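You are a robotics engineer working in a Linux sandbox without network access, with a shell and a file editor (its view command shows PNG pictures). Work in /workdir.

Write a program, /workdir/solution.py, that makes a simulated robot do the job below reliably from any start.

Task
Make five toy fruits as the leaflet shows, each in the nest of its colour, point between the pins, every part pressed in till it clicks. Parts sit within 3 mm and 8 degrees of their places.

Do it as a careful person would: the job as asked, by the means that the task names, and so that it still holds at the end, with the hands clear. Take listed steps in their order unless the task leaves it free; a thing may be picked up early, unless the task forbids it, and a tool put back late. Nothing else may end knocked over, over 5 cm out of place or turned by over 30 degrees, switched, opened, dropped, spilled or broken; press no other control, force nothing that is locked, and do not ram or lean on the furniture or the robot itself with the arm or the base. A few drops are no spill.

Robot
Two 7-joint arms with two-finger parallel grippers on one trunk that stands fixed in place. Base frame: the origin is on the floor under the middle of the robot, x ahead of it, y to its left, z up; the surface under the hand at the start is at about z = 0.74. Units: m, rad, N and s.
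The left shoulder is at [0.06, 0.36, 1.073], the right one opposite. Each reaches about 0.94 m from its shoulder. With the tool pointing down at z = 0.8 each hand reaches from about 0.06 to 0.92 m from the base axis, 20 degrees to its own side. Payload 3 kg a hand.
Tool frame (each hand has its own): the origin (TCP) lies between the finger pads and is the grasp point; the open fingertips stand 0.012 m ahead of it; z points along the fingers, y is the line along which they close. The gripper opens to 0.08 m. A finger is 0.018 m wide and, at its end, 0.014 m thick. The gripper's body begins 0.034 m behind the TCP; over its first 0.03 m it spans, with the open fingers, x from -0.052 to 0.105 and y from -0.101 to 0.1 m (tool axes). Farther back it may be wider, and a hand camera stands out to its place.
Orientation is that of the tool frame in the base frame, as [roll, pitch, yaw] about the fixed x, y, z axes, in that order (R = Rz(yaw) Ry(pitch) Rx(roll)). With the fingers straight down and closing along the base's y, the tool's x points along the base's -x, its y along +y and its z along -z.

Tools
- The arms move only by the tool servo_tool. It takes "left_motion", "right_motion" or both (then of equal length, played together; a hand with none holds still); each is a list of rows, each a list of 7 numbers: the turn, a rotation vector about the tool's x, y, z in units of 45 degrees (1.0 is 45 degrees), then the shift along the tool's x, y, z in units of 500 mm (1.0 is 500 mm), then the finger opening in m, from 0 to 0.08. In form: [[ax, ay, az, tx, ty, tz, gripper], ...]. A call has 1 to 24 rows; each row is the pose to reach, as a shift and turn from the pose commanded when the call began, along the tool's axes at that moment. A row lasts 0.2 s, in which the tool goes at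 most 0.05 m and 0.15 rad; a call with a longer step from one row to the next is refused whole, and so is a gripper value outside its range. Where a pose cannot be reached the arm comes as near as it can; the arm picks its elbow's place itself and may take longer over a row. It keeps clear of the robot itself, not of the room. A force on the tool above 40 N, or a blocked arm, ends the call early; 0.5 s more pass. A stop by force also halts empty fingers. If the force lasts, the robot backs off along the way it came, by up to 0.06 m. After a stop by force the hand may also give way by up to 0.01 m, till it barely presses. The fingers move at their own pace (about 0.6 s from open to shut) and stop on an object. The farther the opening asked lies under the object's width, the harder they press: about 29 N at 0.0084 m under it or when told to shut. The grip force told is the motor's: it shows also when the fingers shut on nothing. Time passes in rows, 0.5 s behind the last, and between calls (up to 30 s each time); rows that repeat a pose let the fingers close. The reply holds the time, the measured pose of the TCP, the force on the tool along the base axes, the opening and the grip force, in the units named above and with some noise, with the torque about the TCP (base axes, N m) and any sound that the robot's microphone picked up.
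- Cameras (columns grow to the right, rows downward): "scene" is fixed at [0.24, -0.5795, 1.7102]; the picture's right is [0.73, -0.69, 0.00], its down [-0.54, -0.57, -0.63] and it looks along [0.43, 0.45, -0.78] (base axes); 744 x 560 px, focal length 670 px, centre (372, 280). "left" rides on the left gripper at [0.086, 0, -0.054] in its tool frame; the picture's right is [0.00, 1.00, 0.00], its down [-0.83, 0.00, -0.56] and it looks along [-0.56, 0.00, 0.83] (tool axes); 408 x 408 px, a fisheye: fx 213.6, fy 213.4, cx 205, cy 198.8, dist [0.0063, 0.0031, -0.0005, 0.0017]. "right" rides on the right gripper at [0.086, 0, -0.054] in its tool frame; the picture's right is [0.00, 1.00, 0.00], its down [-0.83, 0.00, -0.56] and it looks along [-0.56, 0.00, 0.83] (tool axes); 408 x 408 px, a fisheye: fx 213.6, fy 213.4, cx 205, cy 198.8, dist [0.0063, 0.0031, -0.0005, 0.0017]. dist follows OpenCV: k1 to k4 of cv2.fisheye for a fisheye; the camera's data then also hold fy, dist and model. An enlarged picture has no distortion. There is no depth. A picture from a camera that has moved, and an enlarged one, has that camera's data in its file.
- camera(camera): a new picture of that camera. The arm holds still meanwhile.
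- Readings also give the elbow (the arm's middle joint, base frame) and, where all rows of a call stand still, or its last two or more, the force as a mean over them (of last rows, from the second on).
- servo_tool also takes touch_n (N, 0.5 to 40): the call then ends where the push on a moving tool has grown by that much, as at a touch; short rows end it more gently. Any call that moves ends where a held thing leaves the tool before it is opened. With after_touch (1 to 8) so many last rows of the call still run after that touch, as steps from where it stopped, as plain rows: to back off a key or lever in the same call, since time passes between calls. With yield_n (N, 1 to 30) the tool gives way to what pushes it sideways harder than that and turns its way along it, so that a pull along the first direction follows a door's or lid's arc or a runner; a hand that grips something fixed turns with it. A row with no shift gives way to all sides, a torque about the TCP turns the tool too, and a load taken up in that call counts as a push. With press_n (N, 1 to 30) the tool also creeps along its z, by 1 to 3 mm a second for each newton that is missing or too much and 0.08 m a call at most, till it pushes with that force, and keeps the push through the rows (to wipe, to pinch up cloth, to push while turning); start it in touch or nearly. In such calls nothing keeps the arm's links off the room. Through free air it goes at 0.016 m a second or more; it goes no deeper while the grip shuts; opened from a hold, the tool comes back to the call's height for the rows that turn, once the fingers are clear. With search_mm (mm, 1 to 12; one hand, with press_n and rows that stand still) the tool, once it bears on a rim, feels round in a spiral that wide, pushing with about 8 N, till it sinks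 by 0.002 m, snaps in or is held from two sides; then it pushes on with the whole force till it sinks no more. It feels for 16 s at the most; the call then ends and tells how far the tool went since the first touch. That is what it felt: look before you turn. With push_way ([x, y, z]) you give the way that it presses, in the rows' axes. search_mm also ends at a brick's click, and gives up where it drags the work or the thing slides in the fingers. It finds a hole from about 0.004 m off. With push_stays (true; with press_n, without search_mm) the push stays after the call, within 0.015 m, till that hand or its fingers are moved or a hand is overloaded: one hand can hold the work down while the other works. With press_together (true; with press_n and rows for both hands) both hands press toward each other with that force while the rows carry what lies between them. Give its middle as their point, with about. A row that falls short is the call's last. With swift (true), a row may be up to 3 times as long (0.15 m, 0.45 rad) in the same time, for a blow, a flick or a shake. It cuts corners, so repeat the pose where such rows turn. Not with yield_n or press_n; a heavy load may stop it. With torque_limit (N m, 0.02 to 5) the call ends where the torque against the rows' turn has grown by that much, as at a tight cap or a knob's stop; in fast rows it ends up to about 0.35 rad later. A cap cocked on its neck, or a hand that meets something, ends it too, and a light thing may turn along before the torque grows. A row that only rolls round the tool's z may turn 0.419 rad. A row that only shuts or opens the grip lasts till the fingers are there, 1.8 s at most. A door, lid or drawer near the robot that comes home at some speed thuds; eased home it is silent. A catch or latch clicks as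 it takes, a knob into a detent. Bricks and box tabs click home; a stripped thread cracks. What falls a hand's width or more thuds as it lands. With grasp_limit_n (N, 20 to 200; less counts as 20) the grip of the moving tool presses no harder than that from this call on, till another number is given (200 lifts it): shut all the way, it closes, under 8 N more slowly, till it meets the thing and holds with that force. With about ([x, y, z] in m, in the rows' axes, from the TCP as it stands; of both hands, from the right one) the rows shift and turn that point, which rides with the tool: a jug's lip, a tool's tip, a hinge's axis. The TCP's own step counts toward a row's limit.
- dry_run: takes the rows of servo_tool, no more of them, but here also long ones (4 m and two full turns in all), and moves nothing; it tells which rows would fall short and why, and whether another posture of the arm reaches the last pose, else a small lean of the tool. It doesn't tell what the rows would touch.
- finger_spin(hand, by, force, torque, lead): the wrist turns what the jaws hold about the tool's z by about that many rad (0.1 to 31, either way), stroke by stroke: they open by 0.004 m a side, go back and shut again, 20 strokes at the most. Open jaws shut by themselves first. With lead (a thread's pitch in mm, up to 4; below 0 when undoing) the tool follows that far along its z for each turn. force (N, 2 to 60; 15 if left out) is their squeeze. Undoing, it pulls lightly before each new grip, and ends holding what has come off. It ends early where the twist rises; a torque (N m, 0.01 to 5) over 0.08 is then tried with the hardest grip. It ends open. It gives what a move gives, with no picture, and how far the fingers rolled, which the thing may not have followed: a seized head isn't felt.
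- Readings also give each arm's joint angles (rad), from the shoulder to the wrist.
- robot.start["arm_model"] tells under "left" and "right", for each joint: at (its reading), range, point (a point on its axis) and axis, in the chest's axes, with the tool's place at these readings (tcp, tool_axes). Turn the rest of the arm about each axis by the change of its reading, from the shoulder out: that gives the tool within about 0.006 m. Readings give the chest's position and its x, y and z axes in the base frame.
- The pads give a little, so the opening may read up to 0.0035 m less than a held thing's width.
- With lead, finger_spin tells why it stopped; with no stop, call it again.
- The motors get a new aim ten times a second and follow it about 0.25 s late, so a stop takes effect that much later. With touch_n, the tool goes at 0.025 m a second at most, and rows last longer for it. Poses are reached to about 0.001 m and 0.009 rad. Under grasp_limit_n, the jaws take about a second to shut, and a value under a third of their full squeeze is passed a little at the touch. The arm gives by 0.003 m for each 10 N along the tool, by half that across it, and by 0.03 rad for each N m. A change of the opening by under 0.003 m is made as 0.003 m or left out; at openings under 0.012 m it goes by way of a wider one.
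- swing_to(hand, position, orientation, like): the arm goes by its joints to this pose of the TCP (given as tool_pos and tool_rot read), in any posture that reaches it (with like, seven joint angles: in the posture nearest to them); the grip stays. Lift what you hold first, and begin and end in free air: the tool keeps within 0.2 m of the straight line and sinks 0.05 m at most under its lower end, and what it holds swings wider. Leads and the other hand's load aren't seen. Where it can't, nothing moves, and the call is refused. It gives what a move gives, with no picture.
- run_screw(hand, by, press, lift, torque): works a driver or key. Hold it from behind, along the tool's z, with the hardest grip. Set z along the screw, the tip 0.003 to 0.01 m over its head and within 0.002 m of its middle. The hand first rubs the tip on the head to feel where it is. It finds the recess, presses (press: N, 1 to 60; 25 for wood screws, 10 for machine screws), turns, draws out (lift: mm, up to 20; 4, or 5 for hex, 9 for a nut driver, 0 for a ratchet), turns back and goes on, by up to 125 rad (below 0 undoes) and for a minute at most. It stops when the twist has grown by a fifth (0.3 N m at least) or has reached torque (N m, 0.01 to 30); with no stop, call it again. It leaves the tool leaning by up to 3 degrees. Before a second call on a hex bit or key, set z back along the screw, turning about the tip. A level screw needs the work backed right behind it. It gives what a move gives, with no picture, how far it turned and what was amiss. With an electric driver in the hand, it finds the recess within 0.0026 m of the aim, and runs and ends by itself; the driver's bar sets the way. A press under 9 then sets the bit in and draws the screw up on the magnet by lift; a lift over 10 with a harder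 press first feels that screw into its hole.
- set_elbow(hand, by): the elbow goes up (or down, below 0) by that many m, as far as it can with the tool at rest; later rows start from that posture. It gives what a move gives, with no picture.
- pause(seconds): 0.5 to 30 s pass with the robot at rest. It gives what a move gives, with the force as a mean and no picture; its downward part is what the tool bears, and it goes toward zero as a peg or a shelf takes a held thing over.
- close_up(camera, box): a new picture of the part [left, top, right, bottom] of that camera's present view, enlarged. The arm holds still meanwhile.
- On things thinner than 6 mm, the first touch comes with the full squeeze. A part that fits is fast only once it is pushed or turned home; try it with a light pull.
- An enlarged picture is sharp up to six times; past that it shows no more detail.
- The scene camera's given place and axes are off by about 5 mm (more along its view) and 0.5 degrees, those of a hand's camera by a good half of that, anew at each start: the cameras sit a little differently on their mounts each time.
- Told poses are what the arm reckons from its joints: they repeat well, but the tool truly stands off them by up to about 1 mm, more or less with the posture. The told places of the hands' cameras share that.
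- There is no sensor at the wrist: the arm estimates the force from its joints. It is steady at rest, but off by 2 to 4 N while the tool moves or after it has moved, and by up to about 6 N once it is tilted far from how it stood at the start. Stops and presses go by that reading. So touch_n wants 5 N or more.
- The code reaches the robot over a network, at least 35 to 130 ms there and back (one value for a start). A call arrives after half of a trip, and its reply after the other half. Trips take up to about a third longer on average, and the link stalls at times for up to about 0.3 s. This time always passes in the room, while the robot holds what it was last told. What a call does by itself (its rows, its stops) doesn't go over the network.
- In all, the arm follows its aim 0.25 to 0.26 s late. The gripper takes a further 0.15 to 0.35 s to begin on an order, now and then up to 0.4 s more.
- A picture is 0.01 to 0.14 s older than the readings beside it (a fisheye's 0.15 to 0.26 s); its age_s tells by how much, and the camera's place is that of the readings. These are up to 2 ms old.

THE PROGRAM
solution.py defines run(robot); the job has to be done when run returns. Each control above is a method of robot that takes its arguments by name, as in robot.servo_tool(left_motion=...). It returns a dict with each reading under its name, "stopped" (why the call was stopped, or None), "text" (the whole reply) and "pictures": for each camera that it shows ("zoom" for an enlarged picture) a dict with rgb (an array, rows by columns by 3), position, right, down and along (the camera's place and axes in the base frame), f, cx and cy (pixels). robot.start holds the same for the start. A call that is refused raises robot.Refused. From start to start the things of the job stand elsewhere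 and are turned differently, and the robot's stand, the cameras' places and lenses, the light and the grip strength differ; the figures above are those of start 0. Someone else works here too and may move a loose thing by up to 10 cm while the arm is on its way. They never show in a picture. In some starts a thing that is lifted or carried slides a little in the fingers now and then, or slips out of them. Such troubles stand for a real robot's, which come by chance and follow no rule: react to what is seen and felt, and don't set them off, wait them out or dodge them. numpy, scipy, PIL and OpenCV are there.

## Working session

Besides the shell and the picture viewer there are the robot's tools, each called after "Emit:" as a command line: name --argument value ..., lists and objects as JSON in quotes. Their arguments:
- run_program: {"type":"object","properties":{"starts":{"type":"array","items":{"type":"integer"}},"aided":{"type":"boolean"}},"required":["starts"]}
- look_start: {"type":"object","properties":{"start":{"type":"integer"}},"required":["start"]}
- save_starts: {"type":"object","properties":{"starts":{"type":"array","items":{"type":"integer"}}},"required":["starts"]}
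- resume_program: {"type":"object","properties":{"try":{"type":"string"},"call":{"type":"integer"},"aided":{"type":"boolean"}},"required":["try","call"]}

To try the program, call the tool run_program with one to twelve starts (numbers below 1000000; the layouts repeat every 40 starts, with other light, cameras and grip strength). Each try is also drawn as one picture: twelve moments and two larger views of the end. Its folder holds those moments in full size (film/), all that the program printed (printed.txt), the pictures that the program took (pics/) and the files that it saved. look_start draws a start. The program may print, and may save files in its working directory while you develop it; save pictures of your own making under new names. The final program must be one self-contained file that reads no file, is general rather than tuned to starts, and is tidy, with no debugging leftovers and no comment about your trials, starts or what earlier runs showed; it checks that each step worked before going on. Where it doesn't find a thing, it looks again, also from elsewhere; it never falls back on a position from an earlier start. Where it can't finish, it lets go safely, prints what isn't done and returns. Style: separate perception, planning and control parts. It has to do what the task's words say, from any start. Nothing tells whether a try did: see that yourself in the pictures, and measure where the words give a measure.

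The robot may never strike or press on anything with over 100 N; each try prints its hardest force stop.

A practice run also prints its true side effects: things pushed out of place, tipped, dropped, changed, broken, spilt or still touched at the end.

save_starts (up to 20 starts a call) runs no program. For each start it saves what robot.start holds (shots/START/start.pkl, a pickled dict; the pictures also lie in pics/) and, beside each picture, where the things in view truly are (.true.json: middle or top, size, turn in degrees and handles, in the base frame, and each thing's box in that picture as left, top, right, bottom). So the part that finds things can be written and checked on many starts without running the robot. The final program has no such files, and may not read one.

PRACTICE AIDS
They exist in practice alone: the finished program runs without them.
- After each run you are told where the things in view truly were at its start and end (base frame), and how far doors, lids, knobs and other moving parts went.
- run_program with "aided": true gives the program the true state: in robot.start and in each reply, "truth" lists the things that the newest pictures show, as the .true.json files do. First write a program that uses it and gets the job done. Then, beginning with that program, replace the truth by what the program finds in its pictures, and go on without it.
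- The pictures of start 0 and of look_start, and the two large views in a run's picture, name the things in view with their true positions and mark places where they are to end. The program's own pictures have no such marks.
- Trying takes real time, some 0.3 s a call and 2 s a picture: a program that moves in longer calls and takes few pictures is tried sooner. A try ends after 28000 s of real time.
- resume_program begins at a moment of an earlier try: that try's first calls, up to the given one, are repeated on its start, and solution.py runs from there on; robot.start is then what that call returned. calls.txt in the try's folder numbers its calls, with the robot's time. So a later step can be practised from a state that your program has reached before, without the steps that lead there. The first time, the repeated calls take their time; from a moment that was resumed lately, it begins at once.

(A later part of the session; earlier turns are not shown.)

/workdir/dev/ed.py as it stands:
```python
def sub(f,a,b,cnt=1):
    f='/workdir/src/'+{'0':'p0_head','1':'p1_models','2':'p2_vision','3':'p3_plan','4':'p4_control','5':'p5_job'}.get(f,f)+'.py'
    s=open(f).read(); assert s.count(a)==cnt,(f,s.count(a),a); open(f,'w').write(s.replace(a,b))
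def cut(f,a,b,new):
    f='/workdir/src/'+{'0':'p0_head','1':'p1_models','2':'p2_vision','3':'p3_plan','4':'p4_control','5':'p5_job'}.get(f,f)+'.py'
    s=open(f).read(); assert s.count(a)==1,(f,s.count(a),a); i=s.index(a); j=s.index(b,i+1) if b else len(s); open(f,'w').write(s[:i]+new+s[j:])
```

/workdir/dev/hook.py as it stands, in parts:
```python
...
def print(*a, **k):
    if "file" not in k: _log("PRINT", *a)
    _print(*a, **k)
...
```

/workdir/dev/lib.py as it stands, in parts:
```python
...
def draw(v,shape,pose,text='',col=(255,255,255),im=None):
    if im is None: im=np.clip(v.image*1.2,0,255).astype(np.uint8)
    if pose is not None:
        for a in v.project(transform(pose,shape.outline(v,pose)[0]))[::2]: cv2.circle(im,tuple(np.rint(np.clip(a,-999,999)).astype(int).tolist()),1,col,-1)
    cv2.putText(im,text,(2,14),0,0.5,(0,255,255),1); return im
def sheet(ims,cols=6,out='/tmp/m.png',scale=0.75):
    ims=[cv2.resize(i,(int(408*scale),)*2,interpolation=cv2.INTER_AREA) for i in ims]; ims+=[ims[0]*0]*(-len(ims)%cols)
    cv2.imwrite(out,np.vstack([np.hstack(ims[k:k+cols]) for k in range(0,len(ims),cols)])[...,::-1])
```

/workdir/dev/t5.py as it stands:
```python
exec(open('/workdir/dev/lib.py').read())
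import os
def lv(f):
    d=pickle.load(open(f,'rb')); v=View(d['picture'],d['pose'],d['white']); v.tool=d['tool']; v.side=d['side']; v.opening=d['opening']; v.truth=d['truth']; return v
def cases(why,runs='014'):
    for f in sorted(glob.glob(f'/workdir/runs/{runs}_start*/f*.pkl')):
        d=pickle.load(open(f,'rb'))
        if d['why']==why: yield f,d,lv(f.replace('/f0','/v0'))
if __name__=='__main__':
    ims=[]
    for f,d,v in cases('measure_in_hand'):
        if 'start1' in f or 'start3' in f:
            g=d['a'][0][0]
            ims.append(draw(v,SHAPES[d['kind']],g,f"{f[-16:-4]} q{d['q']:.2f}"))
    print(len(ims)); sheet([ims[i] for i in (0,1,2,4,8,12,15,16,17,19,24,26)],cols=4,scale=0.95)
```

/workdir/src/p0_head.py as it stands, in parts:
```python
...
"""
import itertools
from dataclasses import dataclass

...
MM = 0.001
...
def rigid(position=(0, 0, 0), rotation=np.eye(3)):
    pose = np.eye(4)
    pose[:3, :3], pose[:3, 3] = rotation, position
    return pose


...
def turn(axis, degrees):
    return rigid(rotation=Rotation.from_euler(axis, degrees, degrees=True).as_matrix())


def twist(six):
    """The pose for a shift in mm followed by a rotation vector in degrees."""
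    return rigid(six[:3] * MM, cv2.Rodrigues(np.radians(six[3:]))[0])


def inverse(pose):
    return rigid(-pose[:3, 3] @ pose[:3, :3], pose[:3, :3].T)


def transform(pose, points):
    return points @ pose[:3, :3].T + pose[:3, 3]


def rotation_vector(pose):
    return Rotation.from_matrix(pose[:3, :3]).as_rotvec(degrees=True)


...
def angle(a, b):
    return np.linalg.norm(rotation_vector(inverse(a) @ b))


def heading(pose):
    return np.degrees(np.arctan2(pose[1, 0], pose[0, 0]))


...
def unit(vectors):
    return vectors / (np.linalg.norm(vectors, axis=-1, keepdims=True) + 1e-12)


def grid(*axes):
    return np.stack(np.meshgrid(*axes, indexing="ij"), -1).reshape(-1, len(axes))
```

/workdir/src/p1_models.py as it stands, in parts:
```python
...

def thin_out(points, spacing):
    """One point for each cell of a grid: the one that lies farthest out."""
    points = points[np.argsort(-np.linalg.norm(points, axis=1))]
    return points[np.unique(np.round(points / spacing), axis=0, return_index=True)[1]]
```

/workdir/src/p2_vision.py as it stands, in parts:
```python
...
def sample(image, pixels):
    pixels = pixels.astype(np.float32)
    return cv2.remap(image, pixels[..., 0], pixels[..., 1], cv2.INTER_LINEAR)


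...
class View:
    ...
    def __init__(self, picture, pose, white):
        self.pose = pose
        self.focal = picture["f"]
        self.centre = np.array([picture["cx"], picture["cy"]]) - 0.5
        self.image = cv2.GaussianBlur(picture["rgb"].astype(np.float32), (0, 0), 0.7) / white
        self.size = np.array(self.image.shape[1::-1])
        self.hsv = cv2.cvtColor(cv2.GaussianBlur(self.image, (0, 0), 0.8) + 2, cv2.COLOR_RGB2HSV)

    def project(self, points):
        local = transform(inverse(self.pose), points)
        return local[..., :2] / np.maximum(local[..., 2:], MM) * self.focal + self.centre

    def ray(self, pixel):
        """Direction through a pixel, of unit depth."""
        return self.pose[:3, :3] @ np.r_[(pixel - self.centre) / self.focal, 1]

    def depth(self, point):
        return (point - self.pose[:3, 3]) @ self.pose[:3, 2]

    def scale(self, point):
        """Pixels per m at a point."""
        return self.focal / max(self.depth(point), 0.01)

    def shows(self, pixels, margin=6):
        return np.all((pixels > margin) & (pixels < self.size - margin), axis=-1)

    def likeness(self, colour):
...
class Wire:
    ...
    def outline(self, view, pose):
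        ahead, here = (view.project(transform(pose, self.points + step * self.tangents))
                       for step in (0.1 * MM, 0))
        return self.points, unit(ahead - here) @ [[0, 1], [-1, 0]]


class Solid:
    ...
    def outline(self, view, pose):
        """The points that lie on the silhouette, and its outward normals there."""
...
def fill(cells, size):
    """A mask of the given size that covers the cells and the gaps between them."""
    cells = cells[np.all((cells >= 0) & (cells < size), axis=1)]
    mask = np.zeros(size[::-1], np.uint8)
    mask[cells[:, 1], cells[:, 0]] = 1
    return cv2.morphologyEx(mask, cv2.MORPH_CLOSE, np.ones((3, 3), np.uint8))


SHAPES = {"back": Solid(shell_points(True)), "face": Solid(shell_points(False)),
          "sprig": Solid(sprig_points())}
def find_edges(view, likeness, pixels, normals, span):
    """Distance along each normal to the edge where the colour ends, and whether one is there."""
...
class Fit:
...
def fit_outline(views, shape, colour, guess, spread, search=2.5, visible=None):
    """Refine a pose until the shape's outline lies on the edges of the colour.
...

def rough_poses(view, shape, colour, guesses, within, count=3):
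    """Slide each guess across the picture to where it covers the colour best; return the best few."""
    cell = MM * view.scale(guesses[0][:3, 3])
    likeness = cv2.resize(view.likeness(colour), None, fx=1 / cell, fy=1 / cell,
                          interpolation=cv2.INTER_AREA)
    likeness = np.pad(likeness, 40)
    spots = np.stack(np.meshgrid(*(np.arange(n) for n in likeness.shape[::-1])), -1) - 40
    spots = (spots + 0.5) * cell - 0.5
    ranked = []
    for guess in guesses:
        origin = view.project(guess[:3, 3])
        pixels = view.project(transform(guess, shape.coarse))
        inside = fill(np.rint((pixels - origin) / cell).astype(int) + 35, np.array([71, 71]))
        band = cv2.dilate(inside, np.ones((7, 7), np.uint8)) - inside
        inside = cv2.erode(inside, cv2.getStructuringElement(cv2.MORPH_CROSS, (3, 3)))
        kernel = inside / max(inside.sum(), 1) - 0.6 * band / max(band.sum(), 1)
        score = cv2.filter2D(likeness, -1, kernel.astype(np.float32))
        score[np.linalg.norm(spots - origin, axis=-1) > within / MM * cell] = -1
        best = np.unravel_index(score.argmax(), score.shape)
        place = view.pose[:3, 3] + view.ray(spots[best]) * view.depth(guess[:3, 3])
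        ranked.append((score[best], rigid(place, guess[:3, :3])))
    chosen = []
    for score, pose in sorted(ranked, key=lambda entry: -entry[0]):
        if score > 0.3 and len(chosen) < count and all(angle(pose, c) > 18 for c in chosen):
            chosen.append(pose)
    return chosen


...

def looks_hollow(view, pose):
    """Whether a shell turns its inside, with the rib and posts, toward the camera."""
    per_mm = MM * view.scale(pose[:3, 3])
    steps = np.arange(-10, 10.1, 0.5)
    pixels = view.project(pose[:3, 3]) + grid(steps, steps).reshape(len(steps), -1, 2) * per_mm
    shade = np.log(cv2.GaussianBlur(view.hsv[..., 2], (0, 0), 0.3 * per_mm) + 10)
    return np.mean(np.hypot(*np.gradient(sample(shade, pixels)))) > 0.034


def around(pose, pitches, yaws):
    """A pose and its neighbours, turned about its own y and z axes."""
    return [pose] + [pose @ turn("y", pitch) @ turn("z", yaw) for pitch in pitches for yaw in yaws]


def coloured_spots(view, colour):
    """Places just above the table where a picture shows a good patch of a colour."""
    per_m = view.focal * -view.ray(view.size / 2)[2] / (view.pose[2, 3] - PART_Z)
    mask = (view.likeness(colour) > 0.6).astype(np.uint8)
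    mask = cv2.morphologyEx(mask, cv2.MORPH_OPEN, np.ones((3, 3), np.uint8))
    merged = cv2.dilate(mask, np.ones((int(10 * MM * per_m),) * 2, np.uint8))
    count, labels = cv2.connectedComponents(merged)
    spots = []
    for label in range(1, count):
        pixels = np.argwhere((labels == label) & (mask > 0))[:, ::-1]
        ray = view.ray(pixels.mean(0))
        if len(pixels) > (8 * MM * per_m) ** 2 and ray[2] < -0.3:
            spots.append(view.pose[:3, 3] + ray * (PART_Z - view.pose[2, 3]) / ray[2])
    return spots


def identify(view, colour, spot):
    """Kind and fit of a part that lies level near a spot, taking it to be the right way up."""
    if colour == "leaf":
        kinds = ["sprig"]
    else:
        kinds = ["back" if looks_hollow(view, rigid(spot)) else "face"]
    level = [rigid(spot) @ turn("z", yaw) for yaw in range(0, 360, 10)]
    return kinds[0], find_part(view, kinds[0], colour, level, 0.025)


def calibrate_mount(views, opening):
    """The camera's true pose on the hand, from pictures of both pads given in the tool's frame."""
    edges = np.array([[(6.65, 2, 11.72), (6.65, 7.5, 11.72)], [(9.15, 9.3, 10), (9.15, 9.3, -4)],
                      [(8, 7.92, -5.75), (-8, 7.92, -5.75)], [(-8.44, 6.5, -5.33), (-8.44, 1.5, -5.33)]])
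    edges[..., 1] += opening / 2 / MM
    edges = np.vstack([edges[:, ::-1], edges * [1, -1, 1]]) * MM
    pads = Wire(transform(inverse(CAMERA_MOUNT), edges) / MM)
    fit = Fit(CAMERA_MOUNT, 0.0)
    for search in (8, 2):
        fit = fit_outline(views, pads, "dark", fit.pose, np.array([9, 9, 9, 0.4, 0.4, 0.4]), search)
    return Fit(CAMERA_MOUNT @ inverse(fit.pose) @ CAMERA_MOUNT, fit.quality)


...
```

View /tmp/m.png

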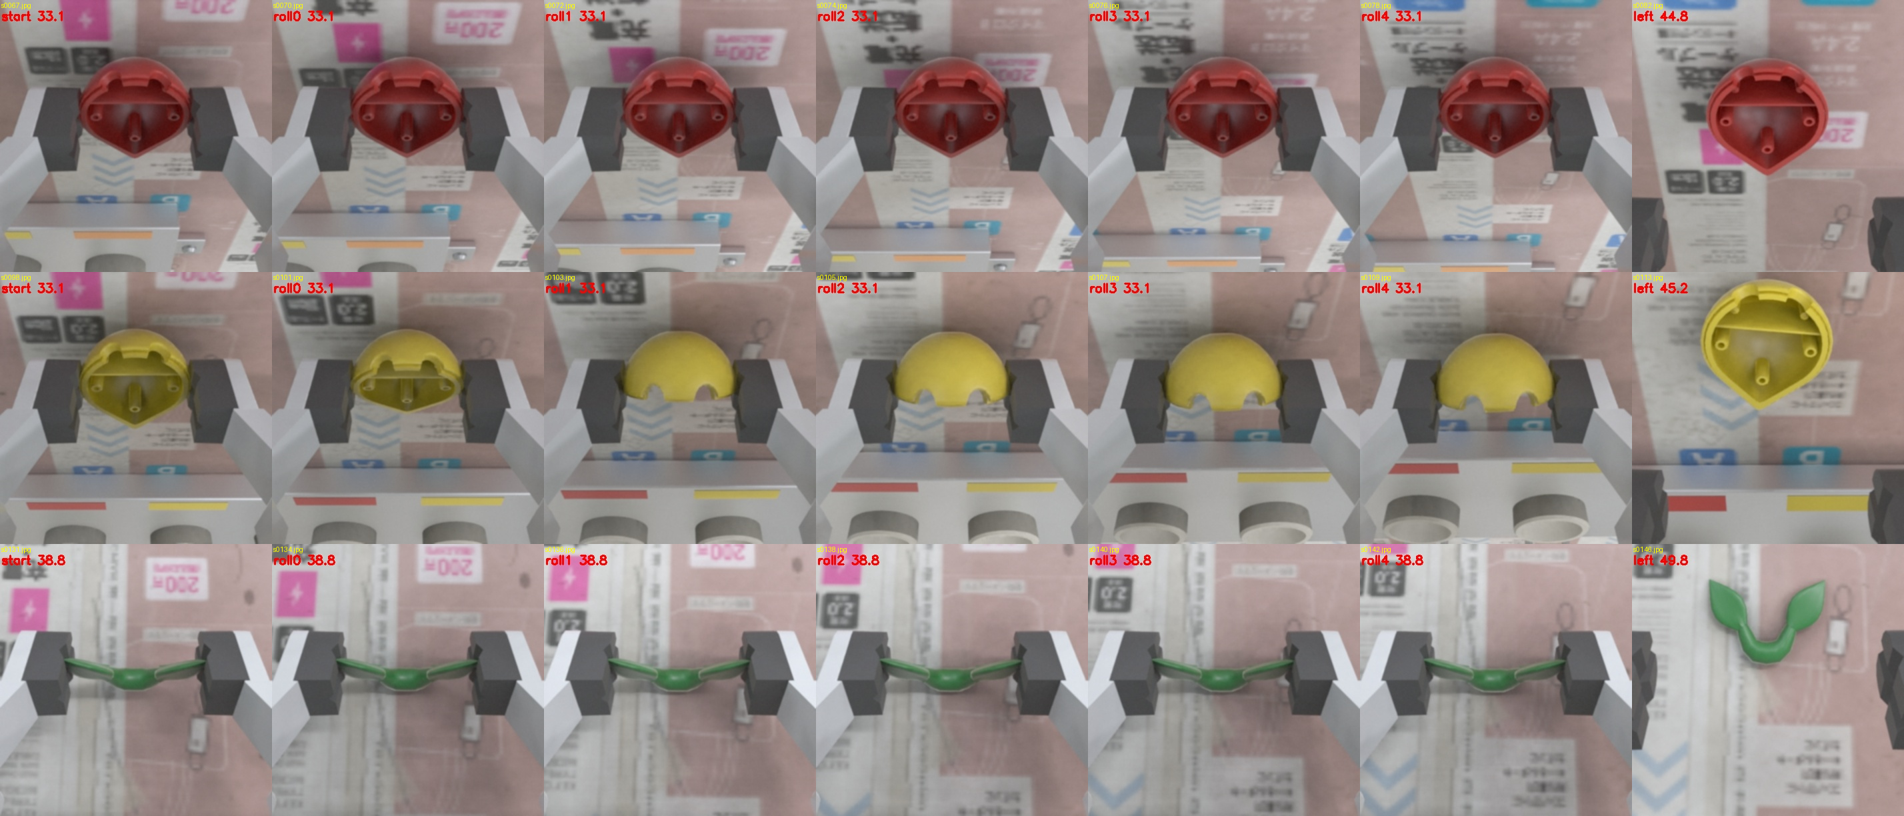

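```bash
cd /workdir && sed -i "s#lv(f.replace('/f0','/v0'))#lv(f[:-9]+'v'+f[-8:])#" dev/t5.py && python3 dev/t5.py
```

```text
30
```

View /tmp/m.png

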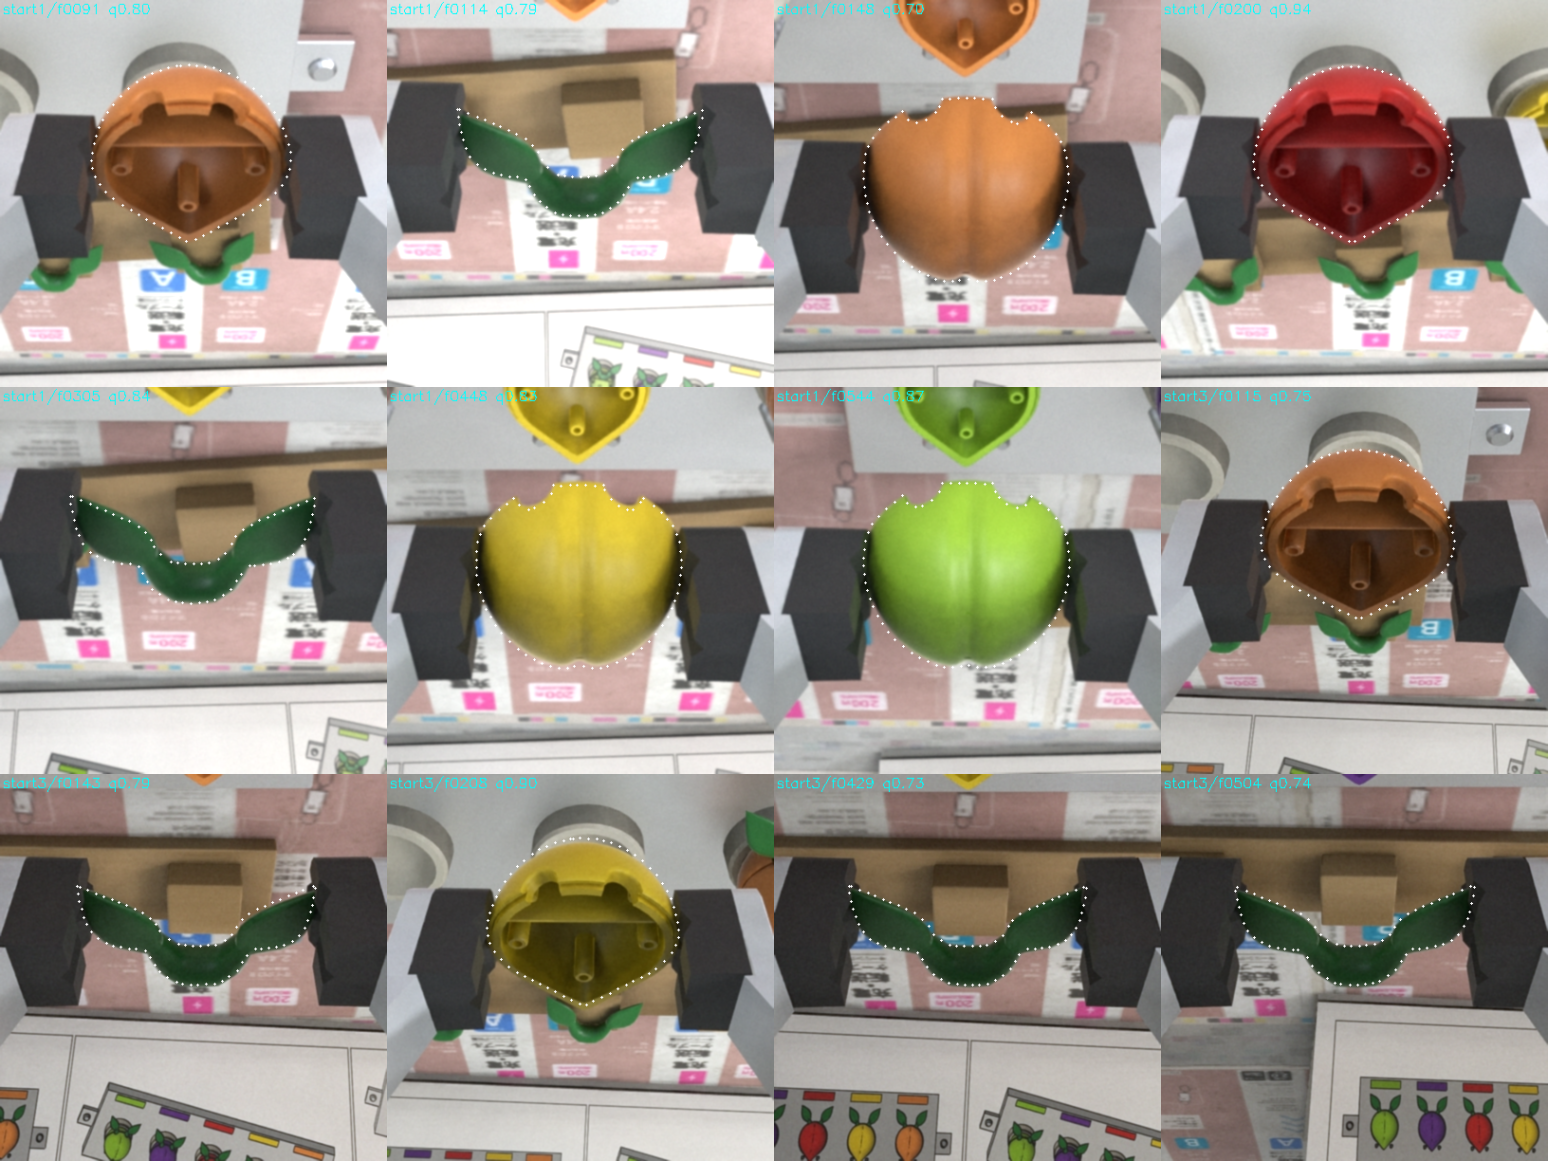

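```bash
cd /workdir/dev && cp -r ../src ../src_v1 && python3 - <<'E'
exec(open('ed.py').read())
sub('0','import itertools\n','import copy\nimport itertools\n')
sub('2','''        self.hsv = cv2.cvtColor(cv2.GaussianBlur(self.image, (0, 0), 0.8) + 2, cv2.COLOR_RGB2HSV)
''','''        self.hsv = cv2.cvtColor(cv2.GaussianBlur(self.image, (0, 0), 0.8) + 2, cv2.COLOR_RGB2HSV)
        self.blind = np.zeros(self.image.shape[:2], np.uint8)

    def without(self, clouds):
        """The same view, blind to what lies before or behind the hulls of some point clouds."""
        view = copy.copy(self)
        view.blind = self.blind.copy()
        for cloud in clouds:
            pixels = self.project(cloud[self.depth(cloud) > 0.02])
            if len(pixels):
                cv2.fillConvexPoly(view.blind, cv2.convexHull(np.rint(pixels).astype(np.int32)), 1)
        return view
''')
sub('2','''        return np.all((pixels > margin) & (pixels < self.size - margin), axis=-1)
''','''        column, row = np.moveaxis(np.clip(pixels, 0, self.size - 1).astype(int), -1, 0)
        inside = np.all((pixels > margin) & (pixels < self.size - margin), axis=-1)
        return inside & (self.blind[row, column] == 0)
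''')
cut('2','def rough_poses(','def looks_hollow(','''def best_cover(likeness, cell, view, shape, guess, within):
    """Slide a shape across a coarse picture; return how well it covers the colour at best, and where."""
    origin = view.project(guess[:3, 3])
    pixels = view.project(transform(guess, shape.coarse))
    inside = fill(np.rint((pixels - origin) / cell).astype(int) + 35, np.array([71, 71]))
    band = cv2.dilate(inside, np.ones((7, 7), np.uint8)) - inside
    inside = cv2.erode(inside, cv2.getStructuringElement(cv2.MORPH_CROSS, (3, 3)))
    kernel = inside / max(inside.sum(), 1) - 0.6 * band / max(band.sum(), 1)
    reach = int(within / MM)
    window = cv2.getRectSubPix(likeness, (71 + 2 * reach,) * 2, tuple((origin + 0.5) / cell + 0.5))
    _, score, _, place = cv2.minMaxLoc(cv2.matchTemplate(window, kernel.astype(np.float32), cv2.TM_CCORR))
    return score, origin + (np.array(place) - reach) * cell


def rough_poses(views, shape, colour, guesses, within, count):
    """Move each guess to where it covers the colour best in all views; return the best few."""
    coarse = []
    for view in views:
        cell = MM * view.scale(guesses[0][:3, 3])
        likeness = np.where(view.blind, np.float32(0.5), view.likeness(colour))
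        likeness = cv2.resize(likeness, None, fx=1 / cell, fy=1 / cell, interpolation=cv2.INTER_AREA)
        coarse.append((np.pad(likeness, 1), cell, view))
    ranked = []
    for guess in guesses:
        scores, pixels = zip(*(best_cover(*picture, shape, guess, within) for picture in coarse))
        place = crossing(views, pixels, guess[:3, 3])
        ranked.append((np.mean(scores), rigid(place, guess[:3, :3])))
    chosen = []
    for score, pose in sorted(ranked, key=lambda entry: -entry[0]):
        if score > 0.3 and len(chosen) < count and all(angle(pose, c) > 18 for c in chosen):
            chosen.append(pose)
    return chosen


def crossing(views, pixels, near):
    """Where the rays through a pixel of each view meet; on a single ray, the point nearest to near."""
    matrix, vector = 0.01 * np.eye(3), 0.01 * near
    for view, pixel in zip(views, pixels):
        ray = unit(view.ray(pixel))
        across = np.eye(3) - np.outer(ray, ray)
        matrix, vector = matrix + across, vector + across @ view.pose[:3, 3]
    return np.linalg.solve(matrix, vector)


def find_part(views, kind, colour, guesses, within, spread=(8, 8, 8, 6, 6, 15), count=3):
    """The best fit of a part near any of the guesses; its quality is 0 if nothing is there."""
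    best = Fit(guesses[0], 0.0)
    for _ in range(2):
        for pose in rough_poses(views, SHAPES[kind], colour, guesses, within, count):
            fit = fit_outline(views, SHAPES[kind], colour, pose, np.array(spread))
            best = max(best, fit, key=lambda f: f.quality)
        if not 0.3 < best.quality < 0.85:
            break
        guesses = [rigid(best.pose[:3, 3], guess[:3, :3]) for guess in guesses]
    return best


def find_tumbled(views, kind, colour, spot):
    """The best fit of a part that may lie in any way near a spot."""
    heights = np.linspace(-1, 1, 50)
    guesses = [rigid(spot) @ turn("z", 137.5 * index) @ turn("y", np.degrees(np.arccos(height)))
               @ turn("z", yaw) for index, height in enumerate(heights) for yaw in range(0, 360, 24)]
    rough = rough_poses(views, SHAPES[kind], colour, guesses, 0.025, 10)
    if not rough:
        return Fit(rigid(spot), 0.0)
    guesses = [pose @ twist(np.r_[0, 0, 0, nudge]) for pose in rough for nudge in grid(*[[0, -10, 10]] * 3)]
    return find_part(views, kind, colour, guesses, 0.006, (8, 8, 8, 15, 15, 15), 6)


''')
sub('2','''    mask = (view.likeness(colour) > 0.6).astype(np.uint8)
''','''    mask = ((view.likeness(colour) > 0.6) & (view.blind == 0)).astype(np.uint8)
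''')
cut('2','def identify(','def calibrate_mount(','''def identify(view, colour, spot):
    """Kind and fit of a part near a spot, taking it to lie level and the right way up."""
    kind = "sprig" if colour == "leaf" else "back" if looks_hollow(view, rigid(spot)) else "face"
    level = [rigid(spot) @ turn("z", yaw) for yaw in range(0, 360, 10)]
    return kind, find_part([view], kind, colour, level, 0.025)


''')
sub('1','''def thin_out(''','''def finger_clouds(opening):
    """Corner points of each finger in the tool's frame, with a margin."""
    tip = grid([-0.010, 0.010], [-0.002, 0.015], [-0.007, 0.013])
    root = grid([-0.013, 0.013], [0.015, 0.03], [-0.034])
    corners = np.vstack([tip, root]) + [0, opening / 2, 0]
    return [corners, corners * [1, -1, 1]]


def thin_out(''')
E
cat > t6.py <<'E'
exec(open('/workdir/dev/t5.py').read().split("if __name__")[0])
def mask(v): return v.without([transform(v.tool,c) for c in finger_clouds(v.opening)])
if __name__=='__main__':
  ims=[]
  for f,d,v in cases('measure_in_hand'):
    g=d['a'][0][0]; v=mask(v); k=d['kind']
    a=fit_outline([v],SHAPES[k],d['colour'],g,np.array([.1,.1,.1,.4,.4,.4]),1.2)
    b=find_part([v],k,d['colour'],around(g,[-36,-24,-12,0,12,24,36],[-15,0,15]),0.008,(1,.3,1,5,8,8))
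    D=lambda p:(lambda T:f"{np.round(T[:3,3]*1e3,1)} {np.round(rotation_vector(T),0)}")(inverse(g)@p)
    bad=a.quality<0.8 or b.quality>a.quality+0.08
    if bad or len(sys.argv)>1: print(f[-11:-4],k[:5],d['colour'][:3],f"steady {a.quality:.2f} {D(a.pose)} | free {b.quality:.2f} {D(b.pose)}")
    else: ims.append((k,a.quality,*(inverse(g)@a.pose)[:3,3]*1e3,*rotation_vector(inverse(g)@a.pose)))
  for k in SHAPES:
    A=np.array([i[1:] for i in ims if i[0]==k]); print(k,len(A),A.mean(0),A.std(0),np.abs(A).max(0))
E
python3 t6.py
```

```text
0/f0089 back ora steady 0.72 [0.1 0.2 0.1] [ 0. -0.  0.] | free 0.94 [ 1.1  0.5 -0.6] [3. 1. 4.]
0/f0112 sprig lea steady 0.72 [ 0.1 -0.1  0.2] [-0. -0.  0.] | free 0.74 [ 0.1 -0.2  0.3] [-0. -1.  1.]
0/f0153 face ora steady 0.14 [-0.   0.  -0.1] [ 0. -0. -0.] | free 0.80 [-0.2  1.  -0.6] [16.  1. -1.]
0/f0184 face ora steady 0.50 [0.1 0.2 0.2] [-0.  1. -0.] | free 0.88 [0.5 0.6 0.1] [-0.  0.  0.]
0/f0211 back yel steady 0.77 [ 0.  0. -0.] [-0.  1. -0.] | free 0.92 [ 0.7 -0.1 -0.1] [-0.  1. -1.]
0/f0291 back gre steady 0.01 [0. 0. 0.] [ 0. -0.  0.] | free 0.86 [0.7 0.4 2.3] [-9. -7. -3.]
0/f0320 back gre steady 0.90 [ 0.2 -0.   0.1] [-0.  0. -0.] | free 1.00 [ 0.9  0.  -0.4] [-0. -0. -1.]
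0/f0343 sprig lea steady 0.68 [-0.  -0.1 -0. ] [ 0. -0. -0.] | free 0.82 [-0.8 -0.2  0.4] [-0.  0. -1.]
0/f0381 sprig lea steady 0.50 [0.  0.1 0.1] [ 0.  0. -0.] | free 0.80 [-0.3  0.8  0.3] [-1. -0. -1.]
0/f0426 sprig lea steady 0.62 [ 0.1 -0.1  0.3] [-0.  0. -0.] | free 0.84 [-0.5 -0.4  0.8] [ 1.  0. -0.]
0/f0992 face yel steady 0.54 [-0.   0.1  0. ] [-0.  0. -0.] | free 0.62 [-0.8  0.2 -0.1] [-1.  1. -0.]
0/f1024 face yel steady 0.75 [ 0.1 -0.   0.2] [-0.  1. -0.] | free 0.91 [ 0.1 -0.1  0.3] [-2.  2. -1.]
1/f0091 back ora steady 0.75 [ 0.1 -0.1  0.1] [-0.  0. -0.] | free 0.87 [ 0.6 -0.3 -0.2] [-3.  5.  1.]
1/f0148 face ora steady 0.52 [-0.1 -0.  -0.2] [ 0. -0. -0.] | free 0.78 [-0.1 -0.  -0.6] [ 1.  1. -0.]
1/f0200 back red steady 0.75 [0.  0.  0.1] [-0. -1.  0.] | free 0.98 [ 0.2 -0.1 -0.2] [-1. -2.  0.]
1/f0229 back pur steady 0.87 [ 0.2 -0.2  0.1] [-0. -0. -0.] | free 0.99 [ 0.3 -0.5 -0. ] [ 1. -0.  1.]
1/f0258 back pur steady 0.84 [ 0.  -0.2  0.1] [-0. -1. -0.] | free 0.99 [ 0.3 -0.4 -0.3] [ 0. -2. -0.]
1/f0305 sprig lea steady 0.63 [-0.1  0.1 -0.1] [ 0. -0. -0.] | free 0.92 [-0.6  0.4  0.1] [ 0. -1.  1.]
1/f0342 sprig lea steady 0.76 [-0.   0.2 -0. ] [ 0. -0. -0.] | free 0.91 [-0.4  0.3  0.2] [ 1. -0. -0.]
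1/f0376 sprig lea steady 0.74 [0.2 0.  0.3] [ 0. -0. -0.] | free 0.93 [0.1 0.  0.4] [ 0. -0. -2.]
1/f0448 face yel steady 0.52 [-0.2 -0.  -0.3] [-0. -0.  0.] | free 0.89 [-0.2  0.  -0.7] [-0.  1.  0.]
1/f0469 face red steady 0.57 [-0.1 -0.  -0.1] [ 0. -0.  0.] | free 0.76 [-0.1 -0.3 -0.7] [-1.  1. -0.]
1/f0507 face pur steady 0.41 [ 0.2 -0.   0.3] [-0.  1.  0.] | free 0.84 [ 0.1 -0.3  0.9] [0. 0. 0.]
1/f0544 face gre steady 0.63 [-0.1  0.  -0.2] [-0. -0. -0.] | free 0.93 [ 0.2  0.3 -0.7] [-0. -0.  1.]
2/f0114 sprig lea steady 0.56 [0.1 0.2 0.1] [ 1.  0. -1.] | free 0.75 [-0.5  0.6  0.6] [-0.  0. -1.]
2/f0156 face ora steady 0.38 [-0.1 -0.1 -0.2] [ 0. -1.  0.] | free 0.74 [-0.1 -0.3 -0.9] [1. 1. 0.]
2/f0185 back yel steady 0.66 [-0.1  0.1 -0.2] [-0.  1. -0.] | free 0.93 [-0.2  0.3 -0.2] [-1.  2.  1.]
2/f0210 back red steady 0.78 [-0.  -0.1  0. ] [-0. -1.  0.] | free 0.93 [ 0.1 -0.2 -0.3] [ 0. -2.  0.]
2/f0331 sprig lea steady 0.18 [0. 0. 0.] [-0.  0. -0.] | free 0.77 [-0.   0.4 -1. ] [-0.  7. -1.]
2/f0384 sprig lea steady 0.08 [0.1 0.1 0.1] [ 0.  0. -0.] | free 0.56 [ 0.6 -0.8  1.6] [-7.  3. -3.]
3/f0143 sprig lea steady 0.75 [0.1 0.1 0.1] [ 1.  0. -0.] | free 0.89 [-0.4  0.2  0.5] [ 0.  1. -1.]
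3/f0181 face ora steady 0.16 [-0.1  0.  -0.1] [-0. -0. -0.] | free 0.80 [-0.3  0.8 -1.1] [1. 1. 0.]
3/f0208 back yel steady 0.67 [0.3 0.  0.4] [ 0. -1.  0.] | free 0.99 [0.7 0.  0.4] [ 0. -0. -0.]
3/f0236 back red steady 0.16 [-0.2 -0.1 -0.2] [-0.  1. -0.] | free 0.96 [-0.6  0.7 -1.3] [-0. -2. -1.]
3/f0311 back gre steady 0.43 [ 0.1 -0.  -0.2] [-0. -0. -0.] | free 0.67 [-1.1  0.4 -1.1] [-1.  1. -2.]
3/f0429 sprig lea steady 0.76 [ 0.  -0.   0.1] [-0. -0.  0.] | free 0.78 [-0.1 -0.1  0.2] [ 0. -0.  1.]
3/f0466 sprig lea steady 0.74 [ 0.1 -0.   0.1] [-0. -0.  0.] | free 0.83 [-0.3 -0.   0.4] [ 0. -0.  1.]
3/f0540 sprig lea steady 0.72 [0.1 0.1 0.1] [ 1. -0. -1.] | free 0.83 [-0.7  0.4  0.6] [-1.  0. -2.]
3/f0737 face red steady 0.68 [-0.   0.2 -0.1] [-0. -0. -0.] | free 0.84 [ 0.8  0.4 -0.5] [-0. -1. -0.]
3/f0762 face pur steady 0.66 [-0.1 -0.1 -0.2] [-0. -0.  0.] | free 0.74 [-0.2 -0.3 -0.2] [-1. -0.  0.]
4/f0111 sprig lea steady 0.79 [-0.   0.1 -0. ] [ 0.  0. -0.] | free 0.91 [-0.5  0.3  0.3] [ 0.  0. -0.]
4/f0149 face ora steady 0.26 [-0.1  0.1 -0.1] [-0. -1. -0.] | free 0.70 [ 0.3  0.6 -1.5] [1. 1. 1.]
4/f0178 back yel steady 0.87 [-0.1 -0.1 -0.1] [-0. -0. -0.] | free 0.96 [ 0.5 -0.3 -0.9] [-0. -1.  0.]
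4/f0205 back red steady 0.51 [-0.2  0.  -0.2] [0. 0. 0.] | free 0.98 [-0.3  0.1 -0.5] [ 1. -2.  0.]
4/f0262 back gre steady 0.52 [ 0.  0. -0.] [-0. -0. -0.] | free 0.63 [-1.3  0.4 -0.8] [-2. -0. -2.]
4/f0346 sprig lea steady 0.73 [0.2 0.1 0.3] [ 0.  0. -0.] | free 0.87 [-0.4  0.3  0.8] [-0.  0. -1.]
4/f0383 sprig lea steady 0.71 [-0.  -0.1 -0.1] [-0. -0.  0.] | free 0.84 [-1.1 -0.3  0.5] [0. 0. 0.]
4/f0416 sprig lea steady 0.24 [-0. -0. -0.] [-0.  0.  0.] | free 0.93 [-2.2 -0.1  1.4] [-2.  5. -0.]
4/f0531 face yel steady 0.04 [ 0. -0.  0.] [0. 0. 0.] | free 0.47 [-1.9  2.3 -1.5] [-3. 41.  0.]
4/f0572 face yel steady 0.69 [ 0.  0. -0.] [-0.  0. -0.] | free 0.88 [ 0.5 -0.1 -0.4] [-1.  1. -0.]
4/f0599 face red steady 0.52 [-0.1 -0.  -0.1] [-0. -0.  0.] | free 0.79 [ 0.  -0.2 -0.6] [-1.  1. -0.]
4/f0624 face pur steady 0.72 [ 0.  -0.1  0. ] [0. 0. 0.] | free 0.80 [ 0.1 -0.2 -0. ] [0. 0. 0.]
5/f0106 sprig lea steady 0.24 [-0.  0. -0.] [ 1.  0. -1.] | free 0.87 [-0.6 -0.4  0.1] [ 1.  1. -4.]
5/f0148 face ora steady 0.57 [-0.2  0.  -0.3] [-0. -1. -0.] | free 0.85 [-0.1  0.2 -0.7] [-0.  0.  0.]
5/f0199 back red steady 0.89 [-0.1 -0.  -0.1] [-0. -0. -0.] | free 1.00 [-0.1 -0.1 -0.4] [-0. -2. -0.]
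5/f0226 back pur steady 0.22 [-0.1  0.  -0.1] [-0. -0. -0.] | free 1.00 [ 0.4 -0.2 -1.4] [-7.  1. -7.]
5/f0247 back gre steady 0.16 [ 0.1 -0.   0.1] [-0. -0.  0.] | free 0.99 [ 1.9  0.2 -0.1] [0. 0. 8.]
5/f0272 sprig lea steady 0.85 [-0.   0.1 -0.1] [ 0. -0. -0.] | free 0.95 [-0.4  0.3  0.1] [0. 0. 0.]
5/f0343 sprig lea steady 0.59 [-0.2 -0.1 -0.3] [-0.  0.  0.] | free 0.87 [-0.6 -0.3 -0.3] [-0. -0. -0.]
5/f0380 sprig lea steady 0.81 [0.2 0.  0.4] [ 0. -0. -0.] | free 0.94 [0.1 0.  0.6] [ 0. -0. -0.]
5/f0417 face yel steady 0.48 [-0.1  0.1 -0.2] [-0. -0. -0.] | free 0.87 [ 0.3  0.2 -1. ] [-0.  1.  0.]
5/f0442 face red steady 0.62 [-0.1  0.1 -0.1] [-0. -0. -0.] | free 0.75 [ 0.5  0.3 -0.6] [-1. -1. -0.]
5/f0479 face pur steady 0.79 [0.1 0.1 0.2] [-0.  0. -0.] | free 0.91 [0.3 0.1 0.3] [-1. -1. -0.]
5/f0513 face gre steady 0.53 [-0.2 -0.  -0.3] [ 0. -1.  0.] | free 0.81 [ 0.  -0.1 -0.9] [-0. -1.  0.]
back 14 [ 0.95  0.02  0.04  0.03  0.01 -0.03  0.04] [0.04 0.08 0.09 0.08 0.13 0.28 0.11] [1.   0.12 0.16 0.14 0.29 0.68 0.33]/workdir/dev/t6.py:14: RuntimeWarning: Mean of empty slice.
  A=np.array([i[1:] for i in ims if i[0]==k]); print(k,len(A),A.mean(0),A.std(0),np.abs(A).max(0))
numpy/_core/_methods.py:144: RuntimeWarning: invalid value encountered in scalar divide
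  ret = ret.dtype.type(ret / rcount)
numpy/_core/_methods.py:222: RuntimeWarning: Degrees of freedom <= 0 for slice
  ret = _var(a, axis=axis, dtype=dtype, out=out, ddof=ddof,
numpy/_core/_methods.py:180: RuntimeWarning: invalid value encountered in divide
  arrmean = um.true_divide(arrmean, div, out=arrmean,
numpy/_core/_methods.py:214: RuntimeWarning: invalid value encountered in scalar divide
  ret = ret.dtype.type(ret / rcount)
Traceback (most recent call last):
  File "/workdir/dev/t6.py", line 14, in <module>
    A=np.array([i[1:] for i in ims if i[0]==k]); print(k,len(A),A.mean(0),A.std(0),np.abs(A).max(0))
                                                                                   ~~~~~~~~~~~~~^^^
ValueError: zero-size array to reduction operation maximum which has no identity
```

```bash
cd /workdir/dev && cat > t7.py <<'E'
exec(open('/workdir/dev/t6.py').read().split("if __name__=='__main__':\n  ims")[0])
ims=[]
want=['3/f0311','4/f0262','0/f0992','4/f0149','2/f0384','4/f0531','2/f0156','0/f0112']
for f,d,v in cases('measure_in_hand'):
    if f[-11:-4] not in want: continue
    g=d['a'][0][0]; v=mask(v); k=d['kind']
    b=find_part([v],k,d['colour'],around(g,[-36,-24,-12,0,12,24,36],[-15,0,15]),0.008,(1,.5,1,5,8,8))
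    im=np.clip(v.image*1.2,0,255).astype(np.uint8); im[v.blind>0,2]=150
    pts,nr=SHAPES[k].outline(v,b.pose); px=v.project(transform(b.pose,pts)); pm=v.scale(b.pose[:3,3])*MM
    off,fd=find_edges(v,v.likeness(d['colour']),px,nr,max(2.5,0.5*pm))
    for p,o,ff,s in list(zip(px,off,fd,v.shows(px)))[::2]:
        if s: cv2.circle(im,tuple(np.rint(p).astype(int).tolist()),2,(255,255,255) if ff and abs(o)/pm<0.25 else (255,0,0) if not ff else (0,0,255) if o<0 else (255,0,255),-1)
    ims.append(draw(v,SHAPES[k],None,f"{f[-11:-4]} {b.quality:.2f}",im=im))
sheet(ims,4,scale=1)
E
python3 t7.py
```

```text
(no output)
```

View /tmp/m.png

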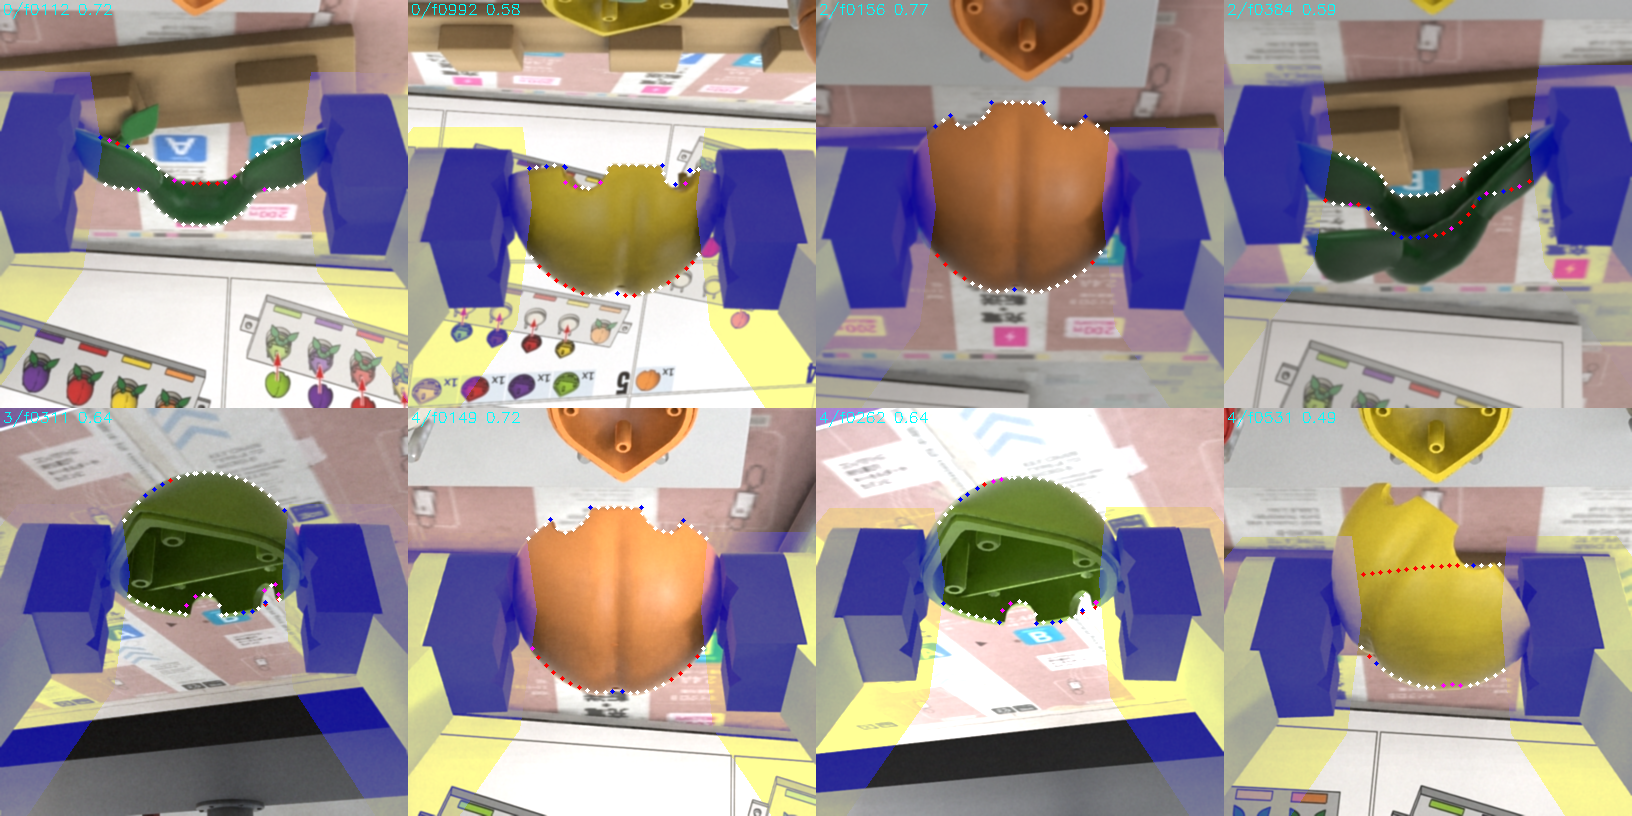

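```bash
cd /workdir/dev && cat > t8.py <<'E'
exec(open('/workdir/dev/t6.py').read().split("if __name__=='__main__':\n  ims")[0])
from scipy.signal import lfilter
old=find_edges
def make(decay,thr):
  def fe(view, likeness, pixels, normals, span):
    steps = np.arange(-span - 16, span + 6.01, 0.5)
    lines = pixels[:, None] + normals[:, None] * steps[:, None]
    contrast = np.linalg.norm(gaussian_filter1d(sample(view.image, lines), 1.5, 1, 1), axis=2)
    L=sample(likeness, lines)
    fading = -gaussian_filter1d(L, 5, 1, 1)
    tail = lfilter([1-decay],[1,-decay],np.maximum(fading,0),axis=1)*(1-gaussian_filter1d(L,3,1))
    fading=np.maximum(fading,tail)
    peak = (contrast * np.maximum(fading, 0))[:, 32:-12].argmax(1) + 32
    rows = np.arange(len(pixels))
    around = np.arange(-1, 2)
    for _ in range(4):
        climb = contrast[rows[:, None], peak[:, None] + around].argmax(1) - 1
        peak = peak + climb
    before, top, after = contrast[rows[:, None], peak[:, None] + around].T
    fine = np.clip(0.5 * (before - after) / np.minimum(before - 2 * top + after, -1e-6), -0.5, 0.5)
    return steps[peak] + 0.5 * fine, fading[rows, peak] > thr
  return fe
def terr(v,kind,colour,pose):
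    tr=v.truth; tr=tr['things'] if isinstance(tr,dict) else tr
    c=[t for t in tr if (('leaf sprig' in t['name']) if kind=='sprig' else (colour in t['name'] and kind in t['name']))]
    if not c: return np.full(4,np.nan)
    ctr=transform(pose,np.array([-0.0006 if kind=='sprig' else 0.0036,0,0]))
    t=min(c,key=lambda t:np.linalg.norm(np.array(t['centre'])[:2]-ctr[:2]))
    return np.r_[(ctr-t['centre'])*1e3,(heading(pose)-t['yaw']-90+180)%360-180]
if __name__=='__main__':
  H=[(f,d,mask(v)) for f,d,v in cases('measure_in_hand')]
  P=[(f,d,mask(v)) for f,d,v in cases('pick') if d['q']>0.5]
  for name,fe in [('old',old),('.93/.004',make(.93,.004)),('.96/.002',make(.96,.002))]:
    find_edges=fe; print(name)
    for k in SHAPES:
        A=[];W=[]
        for f,d,v in H:
            if d['kind']!=k: continue
            g=d['a'][0][0]; b=find_part([v],k,d['colour'],[g],0.008,(1,.5,1,5,8,8)); T=inverse(g)@b.pose
            A.append((b.quality,*T[:3,3]*1e3,*rotation_vector(T)))
        A=np.array(A); print('  hand',k,'q',np.percentile(A[:,0],[10,50]),'med',np.median(A[:,1:],0),'mad',1.48*np.median(abs(A[:,1:]-np.median(A[:,1:],0)),0))
        A=[]
        for f,d,v in P:
            if d['kind']!=k: continue
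            g=d['a'][0][0]; b=find_part([v],k,d['colour'],around(g,[0],[-20,20]),0.02,(4,4,4,2,2,10))
            A.append((b.quality,*terr(v,k,d['colour'],b.pose)))
            W.append(fit_outline([v],SHAPES[k],d['colour'],b.pose@turn('z',70),np.array((4,4,4,2,2,10))).quality)
        A=np.array(A); print('  pick',k,'q',np.percentile(A[:,0],[10,50]),'med',np.nanmedian(A[:,1:],0),'mad',1.48*np.nanmedian(abs(A[:,1:]-np.nanmedian(A[:,1:],0)),0),'wrong q',np.percentile(W,[50,95]))
E
time python3 t8.py
```

```text
old
  hand back q [0.84 0.98] med [ 0.3   0.04 -0.25 -0.06 -0.25 -0.05] mad [0.48 0.26 0.24 0.45 1.13 0.3 ]
  pick back q [0.68 0.86] med [ 0.31 -0.17  8.01 -0.14] mad [0.49 0.7  0.5  0.62] wrong q [0.5  0.65]
  hand face q [0.74 0.81] med [ 0.33  0.09 -0.79 -0.3   0.15  0.  ] mad [0.36 0.34 0.36 0.84 0.82 0.31]
  pick face q [0.86 0.93] med [ 0.24 -0.18 -8.45 -0.12] mad [0.4  0.7  0.59 0.46] wrong q [0.62 0.73]
  hand sprig q [0.74 0.85] med [-0.41  0.02  0.42 -0.07 -0.02 -0.27] mad [0.24 0.41 0.28 0.26 0.41 1.01]
  pick sprig q [0.89 0.96] med [ 0.18 -0.08  0.35 -0.07] mad [0.64 0.48 0.6  0.57] wrong q [0.1  0.72]
.93/.004
  hand back q [0.86 0.96] med [ 0.28  0.04 -0.22 -0.05 -0.25 -0.05] mad [0.55 0.28 0.28 0.47 1.13 0.29]
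  pick back q [0.82 0.9 ] med [ 0.34 -0.15  7.93 -0.05] mad [0.5  0.61 0.54 0.52] wrong q [0.57 0.75]
  hand face q [0.79 0.88] med [ 0.3   0.07 -0.7  -0.37 -0.25 -0.03] mad [0.26 0.32 0.58 0.5  0.76 0.25]
  pick face q [0.86 0.94] med [ 0.24 -0.19 -8.49 -0.12] mad [0.42 0.6  0.54 0.52] wrong q [0.68 0.79]
  hand sprig q [0.79 0.87] med [-0.42  0.02  0.42 -0.07  0.   -0.27] mad [0.23 0.42 0.26 0.32 0.43 1.04]
  pick sprig q [0.9  0.97] med [ 0.18 -0.09  0.35 -0.05] mad [0.64 0.48 0.59 0.54] wrong q [0.14 0.39]
.96/.002
  hand back q [0.86 0.96] med [ 0.28  0.04 -0.24 -0.06 -0.25 -0.05] mad [0.51 0.28 0.21 0.45 1.07 0.37]
  pick back q [0.81 0.89] med [ 0.34 -0.18  7.93 -0.14] mad [0.46 0.66 0.5  0.6 ] wrong q [0.56 0.75]
  hand face q [0.79 0.89] med [ 0.26  0.07 -0.67 -0.32 -0.22 -0.04] mad [0.26 0.32 0.5  0.56 0.85 0.35]
  pick face q [0.86 0.93] med [ 0.24 -0.18 -8.45 -0.16] mad [0.42 0.61 0.59 0.51] wrong q [0.67 0.79]
  hand sprig q [0.8  0.88] med [-0.41  0.02  0.41 -0.07 -0.01 -0.27] mad [0.21 0.41 0.26 0.32 0.43 1.04]
  pick sprig q [0.9  0.97] med [ 0.17 -0.08  0.36 -0.06] mad [0.62 0.48 0.57 0.56] wrong q [0.14 0.3 ]
real	3m8.145s
user	3m5.925s
sys	0m1.088s
```

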